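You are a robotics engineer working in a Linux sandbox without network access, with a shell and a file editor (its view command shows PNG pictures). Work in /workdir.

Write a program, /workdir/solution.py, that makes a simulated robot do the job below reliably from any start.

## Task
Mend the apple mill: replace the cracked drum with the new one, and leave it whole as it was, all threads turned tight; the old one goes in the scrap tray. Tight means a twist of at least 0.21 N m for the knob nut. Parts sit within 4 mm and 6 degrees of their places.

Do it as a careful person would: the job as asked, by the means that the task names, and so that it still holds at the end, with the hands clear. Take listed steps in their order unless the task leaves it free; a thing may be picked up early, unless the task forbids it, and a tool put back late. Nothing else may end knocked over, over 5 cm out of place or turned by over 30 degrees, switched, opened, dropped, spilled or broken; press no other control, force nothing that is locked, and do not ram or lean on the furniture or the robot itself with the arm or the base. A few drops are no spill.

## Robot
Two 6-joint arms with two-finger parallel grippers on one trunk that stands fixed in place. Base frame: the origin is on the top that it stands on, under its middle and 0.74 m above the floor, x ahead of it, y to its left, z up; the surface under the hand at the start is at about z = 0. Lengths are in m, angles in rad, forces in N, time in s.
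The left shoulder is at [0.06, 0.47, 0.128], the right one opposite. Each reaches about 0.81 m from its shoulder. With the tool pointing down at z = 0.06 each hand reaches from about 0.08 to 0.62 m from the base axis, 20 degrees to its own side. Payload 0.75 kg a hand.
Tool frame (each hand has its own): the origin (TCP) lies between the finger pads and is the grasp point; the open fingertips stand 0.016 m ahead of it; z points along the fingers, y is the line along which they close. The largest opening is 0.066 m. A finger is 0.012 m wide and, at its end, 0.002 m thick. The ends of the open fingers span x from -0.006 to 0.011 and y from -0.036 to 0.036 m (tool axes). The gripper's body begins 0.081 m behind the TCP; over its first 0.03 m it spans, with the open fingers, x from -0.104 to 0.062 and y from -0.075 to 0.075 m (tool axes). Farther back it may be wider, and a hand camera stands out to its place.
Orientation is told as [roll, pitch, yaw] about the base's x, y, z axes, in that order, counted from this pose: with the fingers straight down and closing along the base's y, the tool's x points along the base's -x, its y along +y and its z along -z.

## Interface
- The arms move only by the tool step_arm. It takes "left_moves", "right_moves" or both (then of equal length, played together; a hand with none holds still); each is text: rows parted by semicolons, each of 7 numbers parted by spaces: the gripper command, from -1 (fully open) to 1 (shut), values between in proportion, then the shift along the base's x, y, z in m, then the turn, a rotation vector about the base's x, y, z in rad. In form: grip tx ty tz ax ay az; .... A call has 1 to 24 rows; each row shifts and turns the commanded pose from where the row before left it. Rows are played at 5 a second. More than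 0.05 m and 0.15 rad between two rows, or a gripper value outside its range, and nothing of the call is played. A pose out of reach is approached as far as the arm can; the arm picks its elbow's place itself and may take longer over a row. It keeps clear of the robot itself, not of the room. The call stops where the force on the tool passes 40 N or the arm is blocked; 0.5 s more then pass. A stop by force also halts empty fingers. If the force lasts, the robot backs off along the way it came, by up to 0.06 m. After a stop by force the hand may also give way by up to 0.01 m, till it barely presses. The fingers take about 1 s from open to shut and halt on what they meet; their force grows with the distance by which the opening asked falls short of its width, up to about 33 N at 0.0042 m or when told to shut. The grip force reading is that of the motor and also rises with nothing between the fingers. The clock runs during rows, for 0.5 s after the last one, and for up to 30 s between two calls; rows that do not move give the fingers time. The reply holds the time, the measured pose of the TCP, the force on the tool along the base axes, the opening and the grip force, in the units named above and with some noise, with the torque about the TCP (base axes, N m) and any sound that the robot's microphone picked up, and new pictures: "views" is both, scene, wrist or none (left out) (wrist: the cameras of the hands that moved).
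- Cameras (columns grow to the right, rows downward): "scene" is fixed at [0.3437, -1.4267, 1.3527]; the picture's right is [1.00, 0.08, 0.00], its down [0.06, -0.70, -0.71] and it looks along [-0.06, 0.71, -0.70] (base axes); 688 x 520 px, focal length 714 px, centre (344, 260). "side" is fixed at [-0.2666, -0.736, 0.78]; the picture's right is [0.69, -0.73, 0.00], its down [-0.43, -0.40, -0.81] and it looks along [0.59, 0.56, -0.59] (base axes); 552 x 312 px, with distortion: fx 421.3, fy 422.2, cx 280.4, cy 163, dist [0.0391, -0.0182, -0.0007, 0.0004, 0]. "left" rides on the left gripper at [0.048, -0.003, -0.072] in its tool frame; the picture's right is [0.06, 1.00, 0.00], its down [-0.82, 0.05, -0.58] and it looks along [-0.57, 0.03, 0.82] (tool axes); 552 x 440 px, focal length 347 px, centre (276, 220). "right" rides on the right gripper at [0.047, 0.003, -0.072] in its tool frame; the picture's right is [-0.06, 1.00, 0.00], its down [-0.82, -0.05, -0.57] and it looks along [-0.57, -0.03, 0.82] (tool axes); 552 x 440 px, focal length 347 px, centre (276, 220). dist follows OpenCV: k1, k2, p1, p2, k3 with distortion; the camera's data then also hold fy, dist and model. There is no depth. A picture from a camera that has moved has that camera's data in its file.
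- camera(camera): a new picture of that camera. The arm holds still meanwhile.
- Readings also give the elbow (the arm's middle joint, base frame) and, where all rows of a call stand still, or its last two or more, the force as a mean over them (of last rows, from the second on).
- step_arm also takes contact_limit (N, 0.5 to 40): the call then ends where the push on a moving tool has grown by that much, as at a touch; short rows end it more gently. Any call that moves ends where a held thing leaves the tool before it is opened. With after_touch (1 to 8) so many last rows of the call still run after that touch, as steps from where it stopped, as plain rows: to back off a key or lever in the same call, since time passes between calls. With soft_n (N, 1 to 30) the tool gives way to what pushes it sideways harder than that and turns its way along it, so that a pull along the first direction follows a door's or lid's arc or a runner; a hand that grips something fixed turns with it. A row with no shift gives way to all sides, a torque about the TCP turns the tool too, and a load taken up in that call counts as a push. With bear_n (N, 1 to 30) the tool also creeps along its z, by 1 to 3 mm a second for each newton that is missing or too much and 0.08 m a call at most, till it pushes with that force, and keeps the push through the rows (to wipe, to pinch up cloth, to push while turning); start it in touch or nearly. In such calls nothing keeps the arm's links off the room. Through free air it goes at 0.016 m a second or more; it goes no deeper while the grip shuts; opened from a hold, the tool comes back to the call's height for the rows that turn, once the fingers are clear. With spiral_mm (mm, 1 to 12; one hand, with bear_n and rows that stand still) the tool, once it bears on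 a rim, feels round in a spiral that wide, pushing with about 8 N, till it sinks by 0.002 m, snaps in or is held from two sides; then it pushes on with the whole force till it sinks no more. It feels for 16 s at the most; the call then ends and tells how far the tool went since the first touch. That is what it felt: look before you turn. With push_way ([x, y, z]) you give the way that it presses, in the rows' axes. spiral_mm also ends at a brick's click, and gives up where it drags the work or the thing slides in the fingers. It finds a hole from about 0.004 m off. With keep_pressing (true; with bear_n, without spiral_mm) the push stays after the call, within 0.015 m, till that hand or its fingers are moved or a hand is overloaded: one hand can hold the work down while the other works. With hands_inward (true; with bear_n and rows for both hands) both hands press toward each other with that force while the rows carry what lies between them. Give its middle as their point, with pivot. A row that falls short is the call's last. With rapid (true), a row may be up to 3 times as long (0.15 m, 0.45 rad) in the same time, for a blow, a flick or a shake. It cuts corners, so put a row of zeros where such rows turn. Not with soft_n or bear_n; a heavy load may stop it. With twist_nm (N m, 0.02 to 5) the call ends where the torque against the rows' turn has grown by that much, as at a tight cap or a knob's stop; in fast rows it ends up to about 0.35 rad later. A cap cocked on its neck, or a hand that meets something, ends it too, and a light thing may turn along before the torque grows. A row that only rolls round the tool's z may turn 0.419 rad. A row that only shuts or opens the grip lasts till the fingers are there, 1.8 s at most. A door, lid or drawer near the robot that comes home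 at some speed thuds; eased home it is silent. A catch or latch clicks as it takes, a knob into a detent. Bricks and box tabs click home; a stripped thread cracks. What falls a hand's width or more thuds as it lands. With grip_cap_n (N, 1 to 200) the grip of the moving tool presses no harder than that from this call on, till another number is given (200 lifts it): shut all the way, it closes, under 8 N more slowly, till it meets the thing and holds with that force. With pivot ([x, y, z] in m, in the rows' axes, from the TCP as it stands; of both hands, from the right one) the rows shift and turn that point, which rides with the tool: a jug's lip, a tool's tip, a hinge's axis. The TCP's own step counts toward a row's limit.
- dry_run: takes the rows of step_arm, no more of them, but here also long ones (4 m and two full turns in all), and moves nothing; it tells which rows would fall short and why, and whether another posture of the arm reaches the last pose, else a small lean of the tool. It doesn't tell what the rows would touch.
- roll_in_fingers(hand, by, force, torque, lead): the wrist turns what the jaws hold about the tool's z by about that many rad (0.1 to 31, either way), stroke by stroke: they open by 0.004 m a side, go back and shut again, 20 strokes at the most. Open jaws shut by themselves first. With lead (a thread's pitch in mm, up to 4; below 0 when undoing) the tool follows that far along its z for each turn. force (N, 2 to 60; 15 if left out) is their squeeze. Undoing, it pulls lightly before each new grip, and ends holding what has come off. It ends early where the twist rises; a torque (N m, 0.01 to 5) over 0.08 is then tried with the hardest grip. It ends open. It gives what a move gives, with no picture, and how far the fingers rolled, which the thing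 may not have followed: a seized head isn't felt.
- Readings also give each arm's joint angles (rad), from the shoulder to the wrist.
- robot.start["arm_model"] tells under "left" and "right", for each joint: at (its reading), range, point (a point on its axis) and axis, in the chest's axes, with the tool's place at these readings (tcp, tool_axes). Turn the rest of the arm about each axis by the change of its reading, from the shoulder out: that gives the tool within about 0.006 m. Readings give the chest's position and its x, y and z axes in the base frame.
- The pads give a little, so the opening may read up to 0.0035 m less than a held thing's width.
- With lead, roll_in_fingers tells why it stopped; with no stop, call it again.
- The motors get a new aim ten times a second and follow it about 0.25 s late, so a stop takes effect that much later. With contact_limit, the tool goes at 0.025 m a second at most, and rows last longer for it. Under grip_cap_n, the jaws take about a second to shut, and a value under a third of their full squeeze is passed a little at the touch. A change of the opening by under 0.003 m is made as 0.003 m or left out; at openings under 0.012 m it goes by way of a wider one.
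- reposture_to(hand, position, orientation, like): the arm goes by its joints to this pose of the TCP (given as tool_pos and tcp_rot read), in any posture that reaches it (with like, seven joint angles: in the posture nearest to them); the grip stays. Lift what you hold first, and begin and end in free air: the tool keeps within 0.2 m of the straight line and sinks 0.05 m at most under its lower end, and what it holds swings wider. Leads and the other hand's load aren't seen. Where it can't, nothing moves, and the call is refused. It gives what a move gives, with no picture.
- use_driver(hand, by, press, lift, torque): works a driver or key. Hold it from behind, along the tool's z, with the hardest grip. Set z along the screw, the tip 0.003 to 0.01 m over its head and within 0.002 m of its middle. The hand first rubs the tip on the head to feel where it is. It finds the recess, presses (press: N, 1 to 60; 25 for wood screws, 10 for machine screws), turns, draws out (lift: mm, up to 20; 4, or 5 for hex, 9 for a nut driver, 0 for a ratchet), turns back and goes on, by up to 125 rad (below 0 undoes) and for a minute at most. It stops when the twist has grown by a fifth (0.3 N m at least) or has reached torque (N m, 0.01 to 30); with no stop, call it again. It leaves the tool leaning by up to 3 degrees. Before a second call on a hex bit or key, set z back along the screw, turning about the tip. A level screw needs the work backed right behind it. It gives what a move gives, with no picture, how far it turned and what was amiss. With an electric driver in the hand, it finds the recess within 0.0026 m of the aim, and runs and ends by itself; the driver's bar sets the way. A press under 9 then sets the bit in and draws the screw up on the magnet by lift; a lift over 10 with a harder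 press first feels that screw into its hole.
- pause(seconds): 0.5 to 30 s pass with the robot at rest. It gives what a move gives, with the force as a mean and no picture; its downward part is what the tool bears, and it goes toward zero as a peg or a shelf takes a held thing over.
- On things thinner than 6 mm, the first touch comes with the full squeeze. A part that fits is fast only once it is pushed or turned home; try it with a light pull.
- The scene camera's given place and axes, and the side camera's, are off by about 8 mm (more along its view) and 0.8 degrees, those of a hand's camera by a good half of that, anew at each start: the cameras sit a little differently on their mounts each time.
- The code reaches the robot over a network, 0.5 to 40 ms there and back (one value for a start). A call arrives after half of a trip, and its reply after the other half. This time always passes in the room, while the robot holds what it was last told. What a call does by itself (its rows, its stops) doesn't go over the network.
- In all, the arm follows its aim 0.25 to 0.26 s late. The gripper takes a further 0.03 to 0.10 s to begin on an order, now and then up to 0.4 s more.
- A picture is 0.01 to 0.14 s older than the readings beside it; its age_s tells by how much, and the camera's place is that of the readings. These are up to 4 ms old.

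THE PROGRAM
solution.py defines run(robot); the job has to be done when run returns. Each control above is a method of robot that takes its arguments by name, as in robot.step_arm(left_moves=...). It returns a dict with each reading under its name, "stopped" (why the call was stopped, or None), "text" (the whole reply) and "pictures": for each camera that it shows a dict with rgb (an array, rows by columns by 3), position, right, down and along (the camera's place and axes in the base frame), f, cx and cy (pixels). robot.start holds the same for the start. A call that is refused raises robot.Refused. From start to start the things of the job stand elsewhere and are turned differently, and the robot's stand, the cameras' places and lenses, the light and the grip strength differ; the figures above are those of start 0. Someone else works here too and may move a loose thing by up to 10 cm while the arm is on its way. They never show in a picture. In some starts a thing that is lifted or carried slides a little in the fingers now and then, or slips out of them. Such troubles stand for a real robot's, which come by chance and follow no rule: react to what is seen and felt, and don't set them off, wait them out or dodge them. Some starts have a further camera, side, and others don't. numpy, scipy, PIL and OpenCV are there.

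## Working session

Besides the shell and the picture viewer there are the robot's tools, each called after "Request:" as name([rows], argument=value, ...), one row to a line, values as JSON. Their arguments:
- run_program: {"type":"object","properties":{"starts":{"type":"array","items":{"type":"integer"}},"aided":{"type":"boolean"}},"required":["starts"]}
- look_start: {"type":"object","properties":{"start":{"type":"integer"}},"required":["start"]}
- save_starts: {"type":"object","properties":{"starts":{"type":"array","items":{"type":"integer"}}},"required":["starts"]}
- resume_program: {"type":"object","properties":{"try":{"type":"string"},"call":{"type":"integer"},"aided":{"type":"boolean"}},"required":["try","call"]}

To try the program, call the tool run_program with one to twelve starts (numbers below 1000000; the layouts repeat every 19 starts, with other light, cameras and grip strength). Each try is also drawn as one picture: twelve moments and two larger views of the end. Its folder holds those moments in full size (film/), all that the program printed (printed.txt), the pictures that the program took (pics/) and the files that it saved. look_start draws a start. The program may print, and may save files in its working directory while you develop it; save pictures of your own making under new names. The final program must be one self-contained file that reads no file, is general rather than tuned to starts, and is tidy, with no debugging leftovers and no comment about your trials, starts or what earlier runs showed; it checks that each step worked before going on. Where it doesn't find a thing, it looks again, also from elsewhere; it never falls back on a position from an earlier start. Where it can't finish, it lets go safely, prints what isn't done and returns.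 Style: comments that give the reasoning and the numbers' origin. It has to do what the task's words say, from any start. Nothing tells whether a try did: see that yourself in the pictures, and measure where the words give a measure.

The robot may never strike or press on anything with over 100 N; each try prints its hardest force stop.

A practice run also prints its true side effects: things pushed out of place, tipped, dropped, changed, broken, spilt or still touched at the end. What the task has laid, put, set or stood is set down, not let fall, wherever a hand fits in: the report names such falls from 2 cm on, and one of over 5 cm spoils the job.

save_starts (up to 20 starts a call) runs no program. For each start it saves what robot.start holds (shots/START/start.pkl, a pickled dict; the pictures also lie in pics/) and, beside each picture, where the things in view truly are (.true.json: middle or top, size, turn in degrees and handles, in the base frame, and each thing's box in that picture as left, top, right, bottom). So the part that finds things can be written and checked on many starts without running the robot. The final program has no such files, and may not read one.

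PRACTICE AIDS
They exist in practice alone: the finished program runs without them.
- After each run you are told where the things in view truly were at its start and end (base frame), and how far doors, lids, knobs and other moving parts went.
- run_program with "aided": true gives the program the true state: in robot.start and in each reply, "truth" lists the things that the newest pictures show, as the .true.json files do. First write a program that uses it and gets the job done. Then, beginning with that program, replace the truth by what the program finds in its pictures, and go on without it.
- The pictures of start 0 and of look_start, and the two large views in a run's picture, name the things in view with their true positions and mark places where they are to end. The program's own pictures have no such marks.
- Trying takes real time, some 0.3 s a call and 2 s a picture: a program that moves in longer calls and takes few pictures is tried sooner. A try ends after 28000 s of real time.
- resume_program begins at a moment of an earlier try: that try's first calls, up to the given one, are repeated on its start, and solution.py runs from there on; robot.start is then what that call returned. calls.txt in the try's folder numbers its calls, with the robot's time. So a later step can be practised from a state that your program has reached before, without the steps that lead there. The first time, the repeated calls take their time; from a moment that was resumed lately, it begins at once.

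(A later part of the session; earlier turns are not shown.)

```bash
cd /workdir && cat src/c_parts.py src/d_arm.py
```

```text
# ------------------------------------------------------------------ the things
# All poses are in the mill's frame: its origin is on the table under the hopper's
# middle, z is up, and the handwheel is on the -y side.  The sizes were measured by
# fitting these shapes to close pictures; they are good to about 0.3 mm.

AXLE_Z = 90.0
STUDS = (np.array([36.0, 58.0, 0.0]), np.array([-36.0, -58.0, 0.0]))
STUD_TOP = 140.2


def frame_shape():
    solids = [box(74.7, 74.6, (0, 7.3), GREEN)]
    for y in ((-63.8, -52.1), (52.1, 63.8)):
        solids.append(box(52.85, y, (7.3, AXLE_Z), GREEN, [box(6.5, y, (84, AXLE_Z))]))
    for x in ((-52.85, -49.5), (49.5, 52.85)):
        solids.append(box(x, 52.1, (50.8, 77.4), GREEN))
    for x, y in itertools.product((-65.1, 65.1), (-64.1, 64.1)):
        solids.append(rod(Z, (7.3, 9), 3.4, STEEL, at=(x, y, 0), facets=12))
    # Each side wall has a long stud and, opposite it, a short peg.
    for stud in STUDS:
        for at, top, radius in ((stud, STUD_TOP, 4), (stud * (-1, 1, 1), 101.6, 2.6)):
            solids.append(rod(Z, (AXLE_Z, top - 1.2), radius, STEEL, at=at, facets=16))
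            solids.append(rod(Z, (top - 1.2, top), (radius, radius - 1), STEEL, at=at, facets=16))
    return Shape(*solids)


def drum_shape(body, metal, tooth_top):
    """About the middle of its body; the square end is at -y.  Every other row of teeth
    is set off along the axle, so the teeth tell how the square is turned."""
    teeth = [box(1.2, (y - 3, y + 3), (21.8, tooth_top), metal).moved(turned(Y, row * 45))
             for row in range(8) for y in np.arange(-2.5, 3) * 15 + (-3.5 if row % 2 else 2.5)]
    return Shape(rod(Y, 48.4, 22.3, body, facets=32), rod(Y, (-79.4, 68.5), 5.9, metal),
                 box(3.95, (-102.8, -79.4), 3.95, metal), *teeth)


def hopper_shape():
    """About the middle of its underside."""
    inside = Solid(slab((-26, 26), (-40, 40), 7.7), slab((-66, 66), (-40, 40), 55.6))
    holes = [box(26, 40, (0, 7.7))] + [rod(Z, (0, 7.7), 4.7, at=stud, facets=16) for stud in STUDS]
    return Shape(box(51.8, 67.9, (0, 7.7), WOOD, holes),
                 Solid(slab((-31.3, 31.3), (-45.7, 45.7), 7.7), slab((-71.4, 71.4), (-45.7, 45.7), 55.6), WOOD, [inside]))


def wheel_shape():
    """About the middle of its hub; the crank handle hangs below it."""
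    spoke = box((10.9, 41), 2.55, 3.75, RED)
    return Shape(rod(Y, 5.75, 49.9, RED, [rod(Y, 5.75, 40.4, facets=32)], facets=48),
                 box(10.9, 9.8, 10.9, RED, [box(4.45, 9.8, 4.45)]),
                 *(spoke.moved(turned(Y, angle)) for angle in range(0, 360, 90)),
                 rod(Y, (-27.6, -2.55), (8, 5.2), WOOD, at=(0, 0, -27.8), facets=16),
                 rod(Y, (-35.8, -27.6), (6.45, 8), WOOD, at=(0, 0, -27.8), facets=16))


def nut_shape():
    """About its foot.  The head's eight lobes are made of two solids with four each."""
    rim = np.array([apply(turned(Z, lobe + side), (14.4 if side else 16.5) * X)
                    for lobe in range(0, 360, 90) for side in (-22.5, 0, 22.5)])
    half = Solid(rim + 60.3 * Z, rim + 79.8 * Z, BLACK)
    return Shape(rod(Z, (1, 60.3), 8.05, STEEL), half, half.moved(turned(Z, 45)), creases=False)


def stand_shape():
    rails = [box(69.7, y, (4, 36), BROWN, [box(x, y, (29, 36)) for x in ((-46.6, -33.4), (33.4, 46.6))])
             for y in ((-64.3, -54.5), (54.5, 64.3))]
    return Shape(box(75, 69, (0, 4), BROWN), *rails)


FRAME = frame_shape()
HOPPER = hopper_shape()
WHEEL = wheel_shape()
CAP = Shape(box(51.5, 6.85, (0, 28), OCHRE,
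                [box(6.8, 6.85, (0, 6.6))] + [rod(Z, (0, 28), 4.75, at=(x, 0, 0), facets=16) for x in (-36, 36)]))
RING = Shape(rod(Y, 5.85, 12, OCHRE, [rod(Y, 5.85, 6.7)]))
NUT = nut_shape()
OLD_DRUM, NEW_DRUM = drum_shape(BROWN, RUST, 22.6), drum_shape(WOOD, STEEL, 25)
STAND = stand_shape()
TRAY = Shape(box(50, 115, (0, 25), RED, [box(45, 110, (4, 25))]))
BLOCK = Shape(box(50, 37, (0, 18), BROWN, [box(34, (-33.9, -21.2), (4, 18)), box(7, (7.3, 32.2), (14.6, 18))]))
LEAFLET = Shape(Solid(slab((-210, 210), (-96, -93), 0), slab((-210, 210), (45, 48), 265), PAPER))
# What the robot has on the table, in its own frame: a mast that leans back, and each
# arm's foot with a case behind it.
ROBOT = Shape(rod(Z, (0, 45), 44, STEEL), rod(Z, (45, 100), 34, BLACK),
              rod(Z, (0, 560), 25, BLACK).moved(pose(70 * Z) @ turned(Y, -16)),
              *(solid for y in (-470, 470) for solid in (rod(Z, (0, 20), 105, BLACK, at=(60, y, 0), facets=8),
                                                         rod(Z, (20, 110), 60, BLACK, at=(60, y, 0), facets=8),
                                                         box((-130, -20), (y - 55, y + 55), (0, 70), BLACK))))


def fingers(opening, back=-24.0):
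    """The two fingers in the tool's frame, from their tips to `back`."""
    share = (15.8 - back) / 39.2
    x = (-1.4 - 13.7 * share, 8.6 + 7.8 * share)
    sides = ((opening / 2 + 0.15, opening / 2 + 1.65), (opening / 2 + 0.15 + 3.7 * share, opening / 2 + 1.65 + 17.1 * share))
    return Shape(*(Solid(slab((-1.4, 8.6), np.multiply(sides[0], s), 15.8), slab(x, np.multiply(sides[1], s), back), BLACK)
                   for s in (-1, 1)), creases=False)


@cache
def hand_solids(opening):
    """The whole hand: the fingers, the body as the task gives it, and the two cameras' cases."""
    return (*fingers(opening, -81).solids, box((-104, 62), 75, (-111, -81)), box((-125, 62), 75, (-200, -111)),
            box((32, 64), 20, (-95, -62)))


# ------------------------------------------------------------------ how they are handled

DOWN = np.diag([-1.0, 1.0, -1.0])   # the tool's axes with the fingers straight down


def above(place, heading=0):
    """The tool pointing down; at heading 0 it closes along y, with its camera on the -x side."""
    return pose(place) @ turned(Z, heading) @ pose(rotation=DOWN)


def turns(axis, step, end=360):
    return [turned(axis, angle) for angle in np.arange(0, end, step)]


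def grasps(tools, leans, pinch=(2.5, 0, 0)):
    """Ways to put the tool's point `pinch` where one of `tools` is, with the camera on either
    side, leaning about the line along which the fingers close.  The pads' middle lies
    2.5 mm off the TCP."""
    return [tool @ side @ turned(Y, lean) @ pose(np.negative(pinch))
            for tool in tools for side in turns(Z, 180) for lean in leans]


@dataclass(eq=False)
class Kind:
    shape: Shape
    downs: tuple = (-Z,)        # what may point down when it lies on the table; the first is wanted
    spins: tuple = (SAME,)      # turns that leave it so alike that only a close look tells
    twins: tuple = (SAME,)      # turns that change nothing
    grasps: tuple = ()          # the tool's poses in its frame
    opening: float = 0.0        # of the fingers as they come and go
    width: tuple = (0, 0)       # what the opening reads when it is held
    axis: tuple = (0, 0, 0)     # along which it may slide and about which it may roll

    @cached_property
    def rests(self):
        upright = [pose(rotation=turn(swing(unit(down), -Z) if down[2] < 0.99 else np.pi * Y)) for down in self.downs]
        return [shifted(t, -apply(t, self.shape.corners)[:, 2].min() * Z) for t in upright]

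    def levelled(self, where):
        """A pose on the table without the small tilt that its measuring gave it."""
        for down in self.downs:
            tilt = swing(where[:3, :3] @ unit(down), -Z)
            if np.linalg.norm(tilt) < 4 * DEG:
                return nudged(where, np.r_[0, 0, 0, tilt])
        return where


# The nut is held on two lobes a side, with the fingertips 4 mm below its head: lower, they
# would brush the hopper.
NUT_GRIP = 72.0
NUT_KIND = Kind(NUT, twins=turns(Z, 45), opening=46, width=(27, 34), axis=Z,
                grasps=grasps([above(NUT_GRIP * Z, 22.5 + 45 * k) for k in range(4)], [0], (0, 0, 0)))
# The hopper is too wide for the fingers, so it is taken by one of its two upright walls.
HOPPER_KIND = Kind(HOPPER, opening=26, width=(3, 8),
                   grasps=grasps([above((0, y, 48)) for y in (-42.85, 42.85)], (0, -15, 15, -30, 30)))
# The wheel is taken by its rim, with its middle so far off the tool's axis that the camera
# sees both ends of the rim.
WHEEL_KIND = Kind(WHEEL, opening=36, width=(9, 14), axis=Y,
                  grasps=grasps([turned(Y, angle) @ above((0, 0, 0)) for angle in range(-120, 121, 15)], [0], (-12.4, 0, 46.3)))
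# The ring is taken by the fingertips, leaning so that the camera looks into its bore.
RING_KIND = Kind(RING, twins=[flip @ roll for flip in turns(Z, 180) for roll in turns(Y, 15)], opening=38, width=(20, 26),
                 grasps=grasps([roll @ above((0, 0, 0), 90) for roll in turns(Y, 15)], (-20, -30), (-1, 0, 11)), axis=Y)
# A cap is taken by the fingertips and toward its stud, where the drum leaves room for a finger.
CAP_KIND = Kind(CAP, opening=27, width=(11, 16),
                grasps=grasps([above((21, 0, 24))], (0, -15, 15, -30, 30), (3.3, 0, 12)))
OLD_DRUM_KIND, NEW_DRUM_KIND = (
    Kind(shape, twins=turns(Y, 90), spins=[flip @ roll for flip in turns(Z, 180) for roll in turns(Y, 15, 90)],
         opening=64, width=(42, 51), axis=Y,
         grasps=grasps([roll @ above((0, -4, 0), 90) for roll in turns(Y, 15)], (0, -15, 15, -30, 30), (2.5, 0, 9)))
    for shape in (OLD_DRUM, NEW_DRUM))


# ------------------------------------------------------------------ the arms

UPPER_ARM, ELBOW_OFFSET, FOREARM, WRIST = 300.0, 59.55, 300.0, 199.7   # from the arm model
JOINT_LIMITS = np.array([(-3.0, 3.0), (-1.75, 1.18), (0.32, 3.05), (-3.0, 3.0), (0.2, 2.15), (-3.0, 3.0)])
# The elbow reads 0.2 when the arm is straight; the robot follows well only from 13 degrees more.
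LEAST_BEND = 0.42
# Fitted to slow moves both ways, in rad: how far each joint sags behind its aim for each
# metre of the lever that the arm's weight has on it, and how far the aim must lead before
# friction lets it move, without load and for each metre of that lever.
SAG = np.array([0, 55.0, 36.0, 70.0, 30.0, 0]) / 1000
DRAG = np.array([2.0, 4.7, 2.0, 2.7, 2.9, 2.4]) / 1000
DRAG_BY_LOAD = np.array([0, 28.0, 13.0, 0, 30.0, 0]) / 1000
WIDEST = 66.0
# The doubt about an arm before it has looked: where its base stands in the mill's frame,
# the zero of each joint, and the camera's seat on the hand.
ARM_DOUBT = np.r_[[20.0] * 3, 1 * DEG, 1 * DEG, 4 * DEG, [3 * DEG] * 6, [4.0] * 3, [0.4 * DEG] * 3]
# What those terms leave unexplained at the tool.
ARM_SCATTER = spread(0.7, 0.25)


class Trouble(Exception):
    """A step that did not work."""


class Stopped(Trouble):
    """A move that the robot ended early."""


def slopes(function, x, step=1e-5):
    """The matrix that tells how a pose changes with the numbers it depends on."""
    here = function(x)
    return np.array([change_to(function(x + step * e), here) / step for e in np.eye(len(x))]).T


def finger_shadow(view, tool, opening):
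    """The pixels that the hand's own fingers cover."""
    mask = np.zeros(view.blind.shape, np.uint8)
    for finger, border in zip(fingers(opening).solids, (-999, 999)):
        corners = view.project(apply(tool, finger.corners))[0]
        tip, inner_tip, outer, inner = corners[[2, 0, 6, 4]]
        # Behind the tapered part each finger has a square heel.
        heel = tip + 1.45 * (outer - tip)
        edge = [corners[1], tip, heel, heel + (border, 0), (heel[0] + border, 999), inner_tip + 4 * (inner - inner_tip), inner_tip]
        cv2.fillPoly(mask, [np.int32(np.round(edge))], 1)
    return cv2.dilate(mask, np.ones((7, 7), np.uint8)) > 0


class Arm:
    """One arm.  Its readings are off by degrees, so it learns its own errors from what
    its camera sees, and is always told where the tool is truly to go."""

    def __init__(self, robot, name):
        self.robot, self.name = robot, name
        self.side = 1 if name == "left" else -1
        self.shoulder = (np.array(robot.start["arm_model"][name]["point"][1]) + robot.start["chest position"]) * 1000
        self.grip, self.held = -1.0, None
        self.read(robot.start)
        self.aim, self.bias = self.q, np.zeros(6)
        view = View(robot.start["pictures"][name])
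        self.first_mount, self.tint, self.mount_mark = inv(self.forward(self.q)) @ view.camera, view.table_tint(), None
        self.begin(SAME)

    def begin(self, base):
        """Forgets what it has learnt, and takes the robot to stand at about this pose."""
        self.first_base, self.local, self.marks = base, SAME, []
        self.errors, self.errors_cov = np.zeros(18), np.diag(ARM_DOUBT ** 2)

    # -- kinematics

    def forward(self, q):
        """The tool's pose in the robot's own reckoning."""
        about_z = -self.side * Z
        upper = turn(about_z * q[0]) @ turn(Y * q[1])
        fore = upper @ turn(Y * q[2])
        hand = fore @ turn(about_z * q[3]) @ turn(Y * q[4]) @ turn(about_z * q[5])
        return pose(self.shoulder + upper @ (ELBOW_OFFSET, 0, UPPER_ARM) + fore[:, 2] * FOREARM + hand[:, 2] * WRIST, hand)

    def links(self, q):
        """The places of the elbow and the wrist, and the joints' axes."""
        about_z = -self.side * Z
        upper = turn(about_z * q[0]) @ turn(Y * q[1])
        fore = upper @ turn(Y * q[2])
        bent = fore @ turn(about_z * q[3]) @ turn(Y * q[4])
        elbow = self.shoulder + upper @ (ELBOW_OFFSET, 0, UPPER_ARM)
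        return elbow, elbow + fore[:, 2] * FOREARM, np.array([about_z, upper[:, 1], upper[:, 1], fore @ about_z, bent[:, 1], bent[:, 2]])

    def inverse(self, tool):
        """Elbow-up joint angles for a pose; past full reach the arm is just stretched."""
        wrist = tool[:3, 3] - WRIST * tool[:3, 2] - self.shoulder
        upper, span = np.hypot(UPPER_ARM, ELBOW_OFFSET), np.linalg.norm(wrist)
        bend = np.arccos(np.clip((span ** 2 - upper ** 2 - FOREARM ** 2) / (2 * upper * FOREARM), -1, 1))
        kink, heading = np.arctan2(ELBOW_OFFSET, UPPER_ARM), np.arctan2(wrist[1], wrist[0])
        lift = np.arccos(wrist[2] / span) - np.arctan2(FOREARM * np.sin(bend), upper + FOREARM * np.cos(bend)) - kink
        hand = (turn(Z * heading) @ turn(Y * (lift + bend + kink))).T @ tool[:3, :3]
        roll = -self.side * np.arctan2(hand[2, 1], -hand[2, 0])
        return np.array([-self.side * heading, lift, bend + kink, -self.side * np.arctan2(hand[1, 2], hand[0, 2]),
                         np.arccos(np.clip(hand[2, 2], -1, 1)), roll])

    @property
    def base(self):
        return self.local @ nudged(self.first_base, self.errors[:6])

    @property
    def mount(self):
        return nudged(self.first_mount, self.errors[12:])

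    @property
    def tool(self):
        return self.tool_at(self.q)

    def tool_at(self, q):
        return self.base @ self.forward(q + self.errors[6:12])

    def joints_for(self, tool):
        return wrapped(self.inverse(inv(self.base) @ tool) - self.errors[6:12])

    @staticmethod
    def allowed(q):
        return bool(((q > JOINT_LIMITS[:, 0]) & (q < JOINT_LIMITS[:, 1])).all())

    def effort(self, tool):
        """How awkward a pose is: nothing with the elbow well bent, the tool upright and the
        wrist far from its stops; infinite out of reach."""
        if tool[2, 2] > -0.3:
            return np.inf
        q = self.joints_for(tool)
        if not self.allowed(q) or q[2] < LEAST_BEND or abs(q[5]) > 2.9:
            return np.inf
        awkward = (1.2 - q[2]) / 0.35, (q[2] - 2.3) / 0.3, np.arccos(min(-tool[2, 2], 1)) / (25 * DEG), (abs(q[5]) - 2.4) / 0.4
        return float((np.maximum(awkward, 0) ** 2).sum())

    def within_reach(self, tool):
        """The pose, leaning outward as far as it takes to reach it.  It leans about what the
        hand holds, so that this stays where it was meant to be."""
        pivot = (tool @ self.held.pose if self.held else tool)[:3, 3]
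        across = unit(np.cross(pivot - apply(self.base, self.shoulder), Z))
        for lean in range(0, 50, 2):
            leaning = pose(pivot) @ turned(across, lean) @ shifted(tool, -pivot)
            q = self.joints_for(leaning)
            if q[2] > LEAST_BEND + 0.08 and q[4] < JOINT_LIMITS[4, 1] - 0.05:
                break
        return leaning

    # -- learning its errors

    def camera_for(self, q, errors):
        return nudged(self.first_base, errors[:6]) @ self.forward(q + errors[6:12]) @ nudged(self.first_mount, errors[12:])

    def place_camera(self, view):
        """Gives one of its views the camera's pose, and the doubt about it, as known by now."""
        tool = self.tool_at(view.joints)
        by_errors = slopes(lambda errors: self.camera_for(view.joints, errors), self.errors)
        view.camera = tool @ self.mount
        view.doubt = by_errors @ self.errors_cov @ by_errors.T + carried(ARM_SCATTER, tool, view.camera)

    def look(self):
        self.play([self.aim], views="wrist")
        view = View(self.reply["pictures"][self.name], self.tint)
        view.joints = self.q
        self.place_camera(view)
        view.blind = finger_shadow(view, self.tool, self.opening)
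        return view

    def seat_camera(self):
        """The fingers show in every picture, which tells how the camera sits on the hand."""
        view = View(self.reply["pictures"][self.name], self.tint)
        view.camera, view.doubt = self.first_mount, np.diag(ARM_DOUBT[12:] ** 2)
        cov, found = locate(view, fingers(self.opening), SAME, view.doubt_at(SAME)).alone()
        cov = carried(cov + spread(0.2, 0.4), SAME, self.first_mount)
        self.mount_mark = inv(found) @ self.first_mount, np.linalg.inv(np.linalg.cholesky(cov))
        self.fit()

    def learn(self, view, seen):
        """Takes in a sighting of the mill, which truly stands at the origin."""
        seen_cov, found = seen.alone()
        scatter = carried(ARM_SCATTER, self.tool_at(view.joints), SAME)
        # Sightings from one posture err alike, so a new one takes the place of its nearest.
        gaps = [np.linalg.norm(q - view.joints) for q, _, _ in self.marks]
        if gaps and (min(gaps) < 0.04 or len(gaps) >= 30):
            del self.marks[np.argmin(gaps)]
        self.marks.append((view.joints, inv(view.camera) @ found, np.linalg.inv(np.linalg.cholesky(seen_cov + scatter))))
        self.fit()
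        # The rest of the misfit belongs to this posture, and holds for moves near it.
        rest = change_to(SAME, self.camera_for(view.joints, self.errors) @ self.marks[-1][1])
        self.local = nudged(SAME, scatter @ np.linalg.solve(seen_cov + scatter, rest))
        self.place_camera(view)

    def fit(self):
        def misfits(errors):
            rows = [errors / ARM_DOUBT]
            if self.mount_mark:
                rows.append(self.mount_mark[1] @ change_to(nudged(self.first_mount, errors[12:]), self.mount_mark[0]))
            for q, mill, scale in self.marks:
                row = scale @ change_to(self.camera_for(q, errors) @ mill, SAME)
                # A sighting that is far out counts less.
                rows.append(row / (1 + row @ row / 25) ** 0.25)
            return np.concatenate(rows)

        result = least_squares(misfits, self.errors, x_scale=ARM_DOUBT, max_nfev=12 if len(self.marks) < 6 else 3)
        self.errors, self.errors_cov = result.x, np.linalg.inv(result.jac.T @ result.jac)

    # -- moving

    def read(self, reply):
        def get(key):
            return np.array(reply[f"{self.name}_{key}"])
        # The tool's pose is read more finely than the joints are, so it refines them.
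        told = pose(get("tool_pos") * 1000, Rotation.from_euler("xyz", get("tcp_rot")).as_matrix() @ DOWN)
        q = np.delete(get("joint angles"), 2)
        fine = np.repeat([1 / 0.05, 1 / 0.0005], 3)
        rows = slopes(self.forward, q) * fine[:, None]
        self.q = q + np.linalg.solve(rows.T @ rows + np.eye(6) / 0.001 ** 2, rows.T @ (fine * change_to(told, self.forward(q))))
        self.opening, self.squeeze = float(get("opening")) * 1000, float(get("finger_force"))
        self.force, self.torque, self.reply = get("ft_force"), get("wrist_torque"), reply

    def call(self, method, **arguments):
        try:
            reply = getattr(self.robot, method)(**arguments)
        except self.robot.Refused as refusal:
            raise Trouble(f"{method} was refused: {refusal}") from None
        self.read(reply)
        return reply

    def anchor(self):
        """Rows count from the commanded pose, which is not told at the start; this sets it."""
        self.aim, self.bias = self.q + self.friction(self.q)[0] - self.bias, np.zeros(6)
        aim = self.forward(self.aim)
        self.call("reposture_to", hand=self.name, position=list(aim[:3, 3] / 1000),
                  orientation=list(Rotation.from_matrix(aim[:3, :3] @ DOWN).as_euler("xyz")),
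                  like=list(np.insert(self.q, 2, 0)))

    def play(self, aims, **options):
        """Sends a row for each set of joint aims."""
        for first in range(0, len(aims), 24):
            rows = []
            for aim in aims[first:first + 24]:
                change = change_to(self.forward(aim), self.forward(self.aim))
                rows.append(" ".join(f"{v:.7f}" for v in (self.grip, *change[:3] / 1000, *change[3:])))
                self.aim = aim
            reply = self.call("step_arm", **{f"{self.name}_moves": "; ".join(rows)}, **options)
            stopped = reply["stopped"] or ("out of reach" if "out of reach" in reply["text"] else None)
            if stopped:
                # A stop moves the commanded pose to the measured one, from which the arm would sag.
                self.anchor()
            if self.held and self.opening < 0.6 * self.held.kind.width[0]:
                raise Trouble(f"the {self.held.name} has slipped out of the fingers")
            if stopped:
                raise Stopped(f"the {self.name} arm stopped: {stopped}")

    def friction(self, q):
        """The middle and the half width of the band in which each joint's aim may lead it
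        without moving it."""
        elbow, wrist, axes = self.links(q)
        hand = wrist + 110 * axes[5]
        arms = [0 * X, (elbow + hand) / 2 - self.shoulder, hand - elbow, hand - wrist, hand - wrist, 0 * X]
        lever_arm = (np.cross(arms, -Z) * axes).sum(1) / 1000
        return self.bias - SAG * lever_arm, DRAG + DRAG_BY_LOAD * abs(lever_arm)

    def follow(self, path, speed, free=True, **options):
        """Runs through joint angles at `speed` mm a row, each joint's aim leading it by
        what friction takes, so that the tool keeps to the path."""
        path = np.array([self.q, *path])
        tools = [self.forward(q) for q in path]
        steps = [change_to(b, a) for a, b in zip(tools, tools[1:])]
        travel = np.cumsum([0] + [max(np.linalg.norm(s[:3]), 230 * np.linalg.norm(s[3:]), 1e-6) for s in steps])
        # Fast moves begin and end gently.
        rows = int(np.ceil(travel[-1] / speed)) + (3 if speed > 8 else 0)
        pace = np.minimum(np.minimum(np.arange(rows) + 1, rows - np.arange(rows)), 3 if speed > 8 else 1)
        marks = np.cumsum(pace) / pace.sum() * travel[-1]
        middle, band = self.friction(self.q)
        at, side, aims = self.q, np.clip((self.aim - middle - self.q) / band, -1, 1), []
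        driven = np.zeros(6, bool)
        for q in np.array([np.interp(marks, travel, joint) for joint in path.T]).T:
            # The band is known to about 2 mrad, so it is not crossed for less than that.
            moves = (abs(q - at) > 0.0015) | ((q - at) * side > 0) & (abs(side) > 0.6)
            side, at, driven = np.where(moves, np.sign(q - at), side), np.where(moves, q, at), driven | moves
            middle, band = self.friction(q)
            aims.append(at + middle + side * band)
        self.play(aims, **options)
        if free:
            # The true command wanders off the one sent by some tenths of a mm a call.
            self.bias = self.bias + np.where(driven, 0.7, 0.3) * np.clip(at - self.q, -0.015, 0.015)

    def line(self, goal, start=None):
        """Joint angles along the straight way between two poses; the wrist rolls evenly."""
        start = self.tool if start is None else start
        change = np.r_[goal[:3, 3] - start[:3, 3], swing(start[:3, 2], goal[:3, 2])]
        rolls = self.joints_for(start)[5], self.joints_for(goal)[5]
        steps = max(np.linalg.norm(change[:3]) / 6, np.linalg.norm(change[3:]) / 0.05, abs(rolls[1] - rolls[0]) / 0.1)
        return [np.r_[self.joints_for(nudged(start, change * share))[:5], np.interp(share, (0, 1), rolls)]
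                for share in np.linspace(0, 1, 2 + int(steps))[1:]]

    def slide(self, goal, speed=6.0, free=True):
        self.follow(self.line(goal), speed, free)

    def settle(self, goal, way, within, point=(0, 0, 16), tries=5):
        """Brings a point of the tool to within so many mm of the line that runs through its goal
        along `way`.  A joint at rest sticks and then jumps, so each try backs off 4 mm
        and comes in moving."""
        for attempt in range(tries):
            miss = change_to(goal @ pose(point), self.tool @ pose(point))
            along = miss[:3] @ way
            near = np.linalg.norm(miss[:3] - along * way) < within and abs(along) < 1.5 and np.linalg.norm(miss[3:]) < 0.8 * DEG
            if near or attempt > 1 and along > 3:
                return
            self.follow([self.joints_for(shifted(goal, -4 * way)), self.joints_for(goal)], 2)

    def open_to(self, opening, **options):
        self.grip = float(np.clip(1 - 2 * opening / WIDEST, -1, 1))
        self.play([self.aim], **options)
```

```bash
cd /workdir && cat src/e_bench.py src/f_watch.py
```

```text
# ------------------------------------------------------------------ the bench, and planning on it

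@dataclass(eq=False)
class Thing:
    name: str
    kind: Kind
    pose: np.ndarray = None     # in the mill's frame, or while it is held in the tool's; None till found
    place: "Place" = None       # what it sits in; None on the bare table
    holder: Arm = None
    gripped: np.ndarray = None  # its pose in the tool's frame when it was taken, or last slid
    sure: bool = True           # has it been seen from near by?

    @property
    def where(self):
        return self.pose if self.holder is None else self.holder.tool @ self.pose


@dataclass(eq=False)
class Place:
    host: Thing                 # None for the bare table
    poses: list                 # that a part may take there, in the host's frame
    depth: float = 0.0          # how far before such a pose it may first touch
    way: tuple = (0, 0, -1)     # along which it goes in, in the host's frame
    tip: tuple = None           # the part's point that has to meet a hole or a stud, if any has to
    push: float = 2.0           # how far past the pose it is pushed to be sure that it is home
    turning: bool = True        # has the part to turn as the host turns?
    costs: list = None          # of the poses, where some are better than others

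    @property
    def origin(self):
        return SAME if self.host is None else self.host.pose

    @property
    def inward(self):
        return self.origin[:3, :3] @ self.way

    @property
    def seat(self):
        return self.origin @ self.poses[0]


TABLE_TOP = Place(None, [])


def joined(things):
    """One shape made of several things that stand fast together."""
    return Shape(*(solid.moved(thing.pose) for thing in things for solid in thing.kind.shape.solids))


def looking(target, distance, heading, slant):
    """The tool's pose from which its camera sees a point, `slant` degrees off straight down, in
    the upper half of the picture, which the fingers leave free."""
    view = pose(target) @ turned(Z, heading) @ turned(Y, -slant) @ pose(distance * Z)
    return view @ turned(Y, 20) @ pose(rotation=DOWN) @ pose((-47.6, 0, 71.7))


class Bench:
    """What is known of the things on the table, and how the arms get about among them."""

    def __init__(self, robot):
        self.robot = robot
        self.arms = [Arm(robot, name) for name in ("left", "right")]
        self.trunk = Thing("robot", Kind(ROBOT), SAME)
        self.frame = Thing("mill", Kind(FRAME), SAME)
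        self.tray = Thing("scrap tray", Kind(TRAY))
        self.leaflet = Thing("leaflet", Kind(LEAFLET))
        self.stand = Thing("drum stand", Kind(STAND))
        self.block = Thing("slotted block", Kind(BLOCK, spins=turns(Z, 180)))
        self.new_drum = Thing("new drum", NEW_DRUM_KIND)

        def fitted(name, kind, place):
            return Thing(name, kind, place.seat, place)

        # The depths are from where a stud's top, the axle's end or a wall's edge is first met.
        self.old_drum = fitted("cracked drum", OLD_DRUM_KIND, Place(self.frame, [pose(AXLE_Z * Z)], 25))
        self.caps = [fitted("bearing cap", CAP_KIND, Place(self.frame, [side @ pose((0, STUDS[0][1], AXLE_Z))],
                                                           STUD_TOP - AXLE_Z, tip=(36, 0, 0))) for side in turns(Z, 180)]
        self.ring = fitted("spacer ring", RING_KIND, Place(self.old_drum, [pose(-72.6 * Y)], 36, Y, (0, 5.85, 0), 0, False))
        self.wheel = fitted("handwheel", WHEEL_KIND, Place(self.old_drum, [pose(-91.2 * Y)], 21.5, Y, (0, 9.8, 0), 0))
        self.hopper = fitted("hopper", HOPPER_KIND, Place(self.frame, [pose(118 * Z)], STUD_TOP - 118, tip=(0, 0, 0)))
        self.nuts = [fitted("knob nut", NUT_KIND, Place(self.frame, [pose(stud + 126 * Z)], STUD_TOP - 126, tip=(0, 0, 0)))
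                     for stud in STUDS]
        self.parts = [self.old_drum, *self.caps, self.ring, self.wheel, self.hopper, *self.nuts]
        self.loose = [self.tray, self.leaflet, self.stand, self.block, self.new_drum]

    def bodies(self, but=()):
        return [(thing.kind.shape, thing.where) for thing in (self.trunk, self.frame, *self.parts, *self.loose)
                if thing.pose is not None and thing not in but]

    def in_mill(self, thing):
        return thing is self.frame or bool(thing and thing.place and self.in_mill(thing.place.host))

    # -- room

    def obstacles(self, but=()):
        return np.vstack([apply(where, shape.skin[0]) for shape, where in self.bodies(but)])

    @staticmethod
    def clearance(points, arm, tool, opening, load=None):
        """About how near the hand, its load and the forearm come to the points and to the table."""
        hand = hand_solids(round(opening))
        groups = [(hand, np.vstack([solid.corners for solid in hand]), tool)]
        if load:
            groups.append((load.kind.shape.solids, load.kind.shape.corners, tool @ load.pose))
        least = 40.0
        for solids, corners, where in groups:
            local = apply(inv(where), points)
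            local = local[((local > corners.min(0) - 30) & (local < corners.max(0) + 30)).all(1)]
            least = min(least, apply(where, corners)[:, 2].min(), *(solid.outside(local).min(initial=40) for solid in solids))
        # The forearm with its motors is about 90 mm thick.
        elbow, wrist = apply(arm.base, arm.links(arm.joints_for(tool) + arm.errors[6:12])[:2])
        high = points[points[:, 2] > min(elbow[2], wrist[2]) - 85] - elbow
        along = np.clip(high @ (wrist - elbow) / FOREARM ** 2, 0, 1)
        return min(least, np.linalg.norm(high - np.outer(along, wrist - elbow), axis=1).min(initial=85) - 45)

    def free_table(self, thing):
        """A few spots with room round them, near the mill, and for each arm within easy reach."""
        # The wheel needs the space before it to come off and go on.
        points = np.vstack([self.obstacles([thing]), WHEEL.skin[0] + (0, -130, AXLE_Z)])
        spots = apply(self.trunk.pose, np.mgrid[40:521:15, -450:451:15, 0:1].reshape(3, -1).T)
        rest = thing.kind.rests[0]
        size = np.linalg.norm(apply(rest, thing.kind.shape.corners)[:, :2], axis=1).max()
        room = cKDTree(points[points[:, 2] < 330, :2]).query(spots[:, :2])[0] - size
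        # The open fingers need 45 mm beside a thing; more makes every grasp possible.
        cost = np.where(room < 20, np.inf, (np.maximum(70 - room, 0) / 15) ** 2) + (np.linalg.norm(spots, axis=1) / 200) ** 2
        chosen = []
        for arm in self.arms:
            span = np.linalg.norm((spots - apply(arm.base, arm.shoulder))[:, :2], axis=1)
            left = cost + (np.maximum(abs(span - 370) - 110, 0) / 30) ** 2
            for _ in range(4):
                chosen.append(left.argmin())
                left[np.linalg.norm(spots - spots[chosen[-1]], axis=1) < 80] = np.inf
        chosen = [k for k in set(chosen) if np.isfinite(cost[k])]
        return Place(None, [pose(spots[k]) @ yaw @ rest for k in chosen for yaw in turns(Z, 45)], costs=np.repeat(cost[chosen], 8))

    # -- choosing how to take a thing and where to put it

    def choose(self, thing, place):
        """The arm, the grasp, the pose in the place and the twin of the part that do a move
        with the least effort and the most room; None if no arm can do it."""
        points, kind = self.obstacles([thing]), thing.kind

        def ends(tool, at):
            return tool, shifted(tool, -(at.depth + 4) * at.inward)

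        def effort(arm, tool, at):
            return max(map(arm.effort, ends(tool, at))) if tool[2, 2] < -0.3 else np.inf

        def crowding(arm, tool, at):
            hover = arm.within_reach(tool @ pose(-HOVER * Z))
            room = min(self.clearance(points, arm, hover, WIDEST), *(self.clearance(points, arm, t, kind.opening) for t in ends(tool, at)))
            return np.inf if room < 0.5 else (max(14 - room, 0) / 4) ** 2

        origin = thing.place or TABLE_TOP
        if thing.holder:
            holds = [(0, thing.holder, inv(thing.pose))]
        else:
            holds = [(effort(arm, thing.pose @ grasp, origin), arm, grasp) for arm in self.arms for grasp in kind.grasps]
        holds = [hold for hold in holds if np.isfinite(hold[0])]
        plans = []
        for k, (cost, arm, grasp) in enumerate(holds):
            roll = arm.joints_for(thing.where @ grasp)[5]
            for (i, local), twin in itertools.product(enumerate(place.poses), kind.twins if place.host else [SAME]):
                tool = place.origin @ local @ twin @ grasp
                total = cost + effort(arm, tool, place) + (0 if place.costs is None else place.costs[i])
                if np.isfinite(total):
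                    plans.append((total + 0.15 * abs(arm.joints_for(tool)[5] - roll), k, local, twin))
        at_source = cache(lambda k: 0 if thing.holder else crowding(holds[k][1], thing.pose @ holds[k][2], origin))
        least, best = np.inf, None
        for total, k, local, twin in sorted(plans, key=lambda plan: plan[0]):
            _, arm, grasp = holds[k]
            if total < least and total + at_source(k) < least:
                total += at_source(k) + crowding(arm, place.origin @ local @ twin @ grasp, place)
                if total < least:
                    least, best = total, (arm, grasp, local, twin)
        return best

    # -- getting there

    def route(self, arm, goal):
        """The lowest clear way up, across and down, as three lists of joint angles."""
        points, start = self.obstacles([arm.held]), arm.tool

        def room(tool):
            return self.clearance(points, arm, tool, arm.opening, arm.held)

        # A fast move keeps 20 mm off everything, but its ends may lie in narrow places.
        ends = [(end, min(room(end), 5) - 2) for end in (start, goal)]

        def clear(path):
            for q in path[::-2]:
                tool = arm.tool_at(q)
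                needed = min(least + 0.2 * np.linalg.norm(change_to(tool, end) * (1, 1, 0, 0, 0, 80)) for end, least in ends)
                if not arm.allowed(q) or room(tool) < min(needed, 20):
                    return False
            return True

        lowest = max(start[2, 3], goal[2, 3])
        # A swing of the first joint to either side gets round the mast.
        for detour, height in itertools.product((0, 0.3, -0.3, 0.6, -0.6), np.arange(lowest, max(lowest + 1, 400), 20)):
            up, over = (end if height < end[2, 3] + 1 else arm.within_reach(shifted(end, (height - end[2, 3]) * Z)) for end in (start, goal))
            first, last = arm.joints_for(up), arm.joints_for(over)
            shares = np.linspace(0, 1, 3 + int(np.linalg.norm((last - first) * (50, 50, 30, 20, 20, 10)) + 100 * abs(detour)))
            across = [first + share * (last - first) + detour * np.sin(share * np.pi) * np.eye(6)[0] for share in shares]
            legs = arm.line(up), across, arm.line(goal, over)
            if all(map(clear, legs)):
                return legs
        raise Trouble(f"the {arm.name} arm has no clear way")

    def travel(self, arm, goal):
        """Takes a hand to a pose some way off, after the other one has made room."""
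        for other in self.arms:
            if other is not arm:
                self.rest(other)
        self.go(arm, goal)

    def go(self, arm, goal):
        for leg, speed in zip(self.route(arm, goal), (10, 18, 12) if arm.held else (16, 27, 16)):
            if abs(np.array(leg) - arm.q).max() > 0.01:
                arm.follow(leg, speed)
        arm.local = SAME
        arm.anchor()

    def rest(self, arm):
        """Out to its own side, higher than anything on the table."""
        aside = self.trunk.pose @ above((300, arm.side * 500, 330))
        if apart(arm.tool, aside)[0] > 60:
            self.go(arm, aside)


# ------------------------------------------------------------------ finding and following things

HOVER = 50.0    # how far back from a grasp the hand waits to look
# How far a thing is usually off where it should be: in its seat, by the play there; on the
# table, by how it was let go; in the hand (tool axes), by what flat pads leave free.
SEATED = spread(0.5, 0.4)
LYING = spread((2.5, 2.5, 1), (0.4, 0.4, 3))
IN_HAND = spread((1, 0.5, 1), (1, 2, 0.7))
# A part that is truly there has an edge along two thirds of its outline or more.
LEAST_MERIT = 0.42


class Lost(Trouble):
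    """A thing that is not where it was."""

    def __init__(self, thing):
        super().__init__(f"the {thing.name} is not where it was")
        self.thing = thing


class Watcher(Bench):
    """Keeps what is known of the things true to the pictures."""

    def sight_mill(self, arm, view):
        """Corrects what the arm believes of itself, and with it the view's camera."""
        firm = [self.frame] + [part for part in (*self.caps, self.hopper) if self.in_mill(part) and self.is_home(part)]
        seen = locate(view, joined(firm), SAME, 2 * view.doubt_at(SAME), self.bodies(firm))
        if seen.share < 0.5 or seen.count < 25:
            return False
        arm.learn(view, seen)
        view.doubt = carried(seen.cov, SAME, view.camera)
        return True

    @staticmethod
    def is_home(thing):
        """Is it in its seat, with a good part of the task's 4 mm and 6 degrees to spare?"""
        if thing.holder:
            return False
        seat = thing.place.seat
        shift, twist = change_to(thing.pose, seat).reshape(2, 3)
        axis = seat[:3, :3] @ thing.kind.axis
        return np.linalg.norm(shift) < 3 and np.linalg.norm(twist - axis * (twist @ axis)) < 4 * DEG

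    def expected(self, view, thing):
        """Where a thing should show in a view, how far it may be off in the usual way, and how
        much farther after a slide or a push."""
        if thing.holder:
            where = thing.holder.tool @ thing.gripped
            cov = carried(IN_HAND, thing.holder.tool, where)
            more = 15 * cov + spread(2, 1)
        elif self.in_mill(thing):
            # Only its slide along its axis and its roll are kept from the last look.
            seat = thing.place.seat
            axis = seat[:3, :3] @ thing.kind.axis
            where = nudged(seat, (change_to(thing.pose, seat).reshape(2, 3) @ np.outer(axis, axis)).ravel())
            cov, more = SEATED + view.doubt_at(where), spread(4, 3)
        else:
            # The table tells a thing's tilt better than a picture does.
            where = thing.kind.levelled(thing.pose) if thing.kind.grasps else flattened(thing.pose)
            cov, more = LYING + view.doubt_at(where), spread((10, 10, 3), (0.3, 0.3, 10))
        axis = where[:3, :3] @ thing.kind.axis
        free = np.kron(np.diag([1.0, 4 * DEG]) ** 2, np.outer(axis, axis))
        return where, cov + free, more + 15 * free

    def follow(self, view, thing, spins=(SAME,)):
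        """Fits a thing where it should be, and again with room for a slide or a push, which is
        believed only if it fits clearly better.  Tells whether the thing was seen."""
        (where, cov, more), shape, others = self.expected(view, thing), thing.kind.shape, self.bodies([thing])
        usual = max((locate(view, shape, where @ spin, cov, others) for spin in spins), key=lambda seen: seen.merit)
        unusual = locate(view, shape, usual.pose if len(spins) > 1 else where, cov + more, others)
        slid = unusual.merit > usual.merit + 0.08
        seen = unusual if slid else usual
        if seen.merit < LEAST_MERIT:
            return False
        thing.pose = inv(thing.holder.tool) @ seen.pose if thing.holder else seen.pose
        if thing.holder and (slid or len(spins) > 1):
            thing.gripped = thing.pose
        return True

    def watch(self, arm, *things):
        """One look for all that a step depends on: the mill, some things, and what the hand holds.
        What sits in the mill may be too hidden to be seen; a loose thing has to show."""
        view = arm.look()
        if any(map(self.in_mill, things)):
            self.sight_mill(arm, view)
        if arm.held:
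            self.follow(view, arm.held)
        unseen = [thing for thing in things if thing not in (None, self.frame) and not self.follow(view, thing)]
        for thing in unseen:
            if not self.in_mill(thing):
                raise Lost(thing)
        return not unseen

    def vantages(self, thing, distance):
        """Poses from which an empty hand has a good view of a thing, each from another side."""
        shape, points = thing.kind.shape, self.obstacles()
        target, marks = apply(thing.pose, shape.middle), apply(thing.pose, shape.skin[0][::len(shape.skin[0]) // 30])
        options = []
        for arm, heading, slant in itertools.product(self.arms, range(0, 360, 30), (10, 30)):
            tool = looking(target, distance, heading, slant)
            if not arm.held and np.isfinite(arm.effort(tool)) and self.clearance(points, arm, tool, WIDEST) > 25:
                eye = (tool @ arm.mount)[:3, 3]
                hidden = np.any([other.cast(apply(inv(where), eye), (marks - eye) @ where[:3, :3])[0] < 0.98
                                 for other, where in self.bodies([thing])], 0)
                options.append((arm.effort(tool) + 20 * hidden.mean() + apart(tool, arm.tool)[0] / 300, arm, heading, tool))
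        used = []
        for _, arm, heading, tool in sorted(options, key=lambda option: option[0]):
            if all(abs(wrapped(heading - other, 360)) > 70 for other in used):
                used.append(heading)
                yield arm, tool

    def inspect(self, thing):
        """A close look, which also tells which way round a thing lies."""
        for arm, tool in itertools.islice(self.vantages(thing, 110 + 1.2 * thing.kind.shape.radius), 2):
            arm.open_to(WIDEST)
            self.travel(arm, tool)
            if self.follow(arm.look(), thing, thing.kind.spins):
                thing.sure = True
                return
        raise Lost(thing)

    def best_fit(self, shape, rests, views, middle, radius, others):
        """The likeliest pose of a shape on the table, or None if none fits the views."""
        best, most = None, LEAST_MERIT
        for guess in likely_poses(views, shape, rests, middle, radius, others, 6):
            nearest = sorted(views, key=lambda view: -len(Outline(view, shape, guess, others).points))[:2]
            # The guess is good to a few of the chart's cells.
            rough = spread([max(shape.radius / 12, 5)] * 2 + [2.5], (2.5, 2.5, 7))
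            seen = [locate(view, shape, guess, rough + view.doubt_at(guess), others) for view in nearest]
            merit = np.average([s.merit for s in seen], weights=[s.count + 1 for s in seen])
            if merit > most:
                best, most = max(seen, key=lambda s: s.count).pose, merit
        return best

    def find(self, thing, views, middle, radius):
        found = self.best_fit(thing.kind.shape, thing.kind.rests, views, middle, radius, self.bodies([thing]))
        if found is not None:
            thing.pose, thing.place, thing.sure = found if thing.kind.grasps else flattened(found), None, False
        return found is not None

    def search(self, thing):
        """Looks for a thing that was moved or has fallen: round its last place first, from side
        after side, and then all over the table."""
        middle, views = thing.pose[:3, 3] * (1, 1, 0), []
        thing.pose, thing.place = pose(middle) @ thing.kind.rests[0], None
        for arm, tool in self.vantages(thing, 380):
            arm.open_to(WIDEST)
            self.travel(arm, tool)
            views.append(arm.look())
            if len(views) > 1 and self.find(thing, views, middle, 190):
                return
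        views += [view for arm in self.arms if not arm.held for turn_by in (0, 50) for view in self.sweep(arm, turn_by)]
        if not self.find(thing, views, apply(self.trunk.pose, 300 * X), 500):
            raise Trouble(f"the {thing.name} is nowhere to be seen")

    # -- the first look round

    def find_mill(self):
        """Puts the robot roughly into the mill's frame, by the fixed cameras; if they fail, again
        with the arms out of their way, and last by the hands' own."""
        mill = joined([self.frame, *self.parts])
        pictures = {name: picture for name, picture in self.robot.start["pictures"].items() if name in ("scene", "side")}
        for attempt in range(3):
            views = [View(picture, View(picture).table_tint()) for picture in pictures.values()]
            if attempt == 2:
                views = [view for arm in self.arms for view in self.sweep(arm, 0)]
            found = self.best_fit(mill, [SAME], views, (300, 0), 450, [(ROBOT, SAME)])
            if found is not None:
                self.trunk.pose = inv(flattened(found))
                return
            for arm in self.arms:
                arm.slide(above((300, arm.side * 500, 330)), 25)
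            pictures = {name: self.robot.camera(camera=name)["pictures"][name] for name in pictures}
        raise Trouble("the mill is nowhere to be seen")

    def glance(self, arm, target, distance, heading, slant):
        """A view from high up, with the heading counted in the robot's frame."""
        self.travel(arm, arm.within_reach(looking(target, distance, heading + yaw_of(self.trunk.pose) / DEG, slant)))
        view = arm.look()
        arm.tint = arm.tint + 0.3 * view.table_tint(self.trunk.pose)
        return view

    def calibrate(self, arm):
        """Views of the mill from several sides, till three in a row agree."""
        arm.begin(self.trunk.pose)
        views, agreed = [], 0
        for heading, slant in ((90, 25), (45, 30), (130, 30), (70, 12), (110, 35), (20, 25), (150, 15), (90, 35)):
            views.append(self.glance(arm, 70 * Z, 390, -arm.side * heading, slant))
            if not arm.mount_mark:
                arm.seat_camera()
                arm.place_camera(views[-1])
            agreed = agreed + 1 if self.sight_mill(arm, views[-1]) else 0
            if agreed == 3:
                return views
            if not agreed:
                arm.begin(self.trunk.pose)
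        raise Trouble(f"the {arm.name} hand's camera does not make out the mill")

    def sweep(self, arm, turn_by):
        """Views that together cover an arm's half of the table."""
        return [self.glance(arm, apply(self.trunk.pose, (x, arm.side * y, 0)), 470, arm.side * (heading + turn_by), slant)
                for x, y, heading, slant in ((470, 260, 0, 30), (300, 260, 0, 15), (110, 200, -150, 25))]

    def survey(self):
        self.find_mill()
        for arm in self.arms:
            arm.begin(self.trunk.pose)
            arm.anchor()
        views = {arm: self.calibrate(arm) + self.sweep(arm, 0) for arm in self.arms}
        # By now both shoulders are known to a few mm, and the trunk stands between them.
        left, right = (apply(arm.base, arm.shoulder) for arm in self.arms)
        facing = turned(Z, np.arctan2(right[0] - left[0], left[1] - right[1]) / DEG)
        self.trunk.pose = pose((left + right) / 2 * (1, 1, 0)) @ facing @ pose(-self.arms[0].shoulder * X)
        for turn_by in (50, None):
            for arm in self.arms:
                for view in views[arm]:
                    arm.place_camera(view)
            for thing in self.loose:
                if thing.pose is None:
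                    self.find(thing, sum(views.values(), []), apply(self.trunk.pose, 300 * X), 500)
            if turn_by is None or all(thing.pose is not None for thing in self.loose):
                break
            for arm in self.arms:
                views[arm] += self.sweep(arm, turn_by)
        for thing in (self.tray, self.block, self.new_drum):
            if thing.pose is None:
                raise Trouble(f"the {thing.name} is nowhere to be seen")
```

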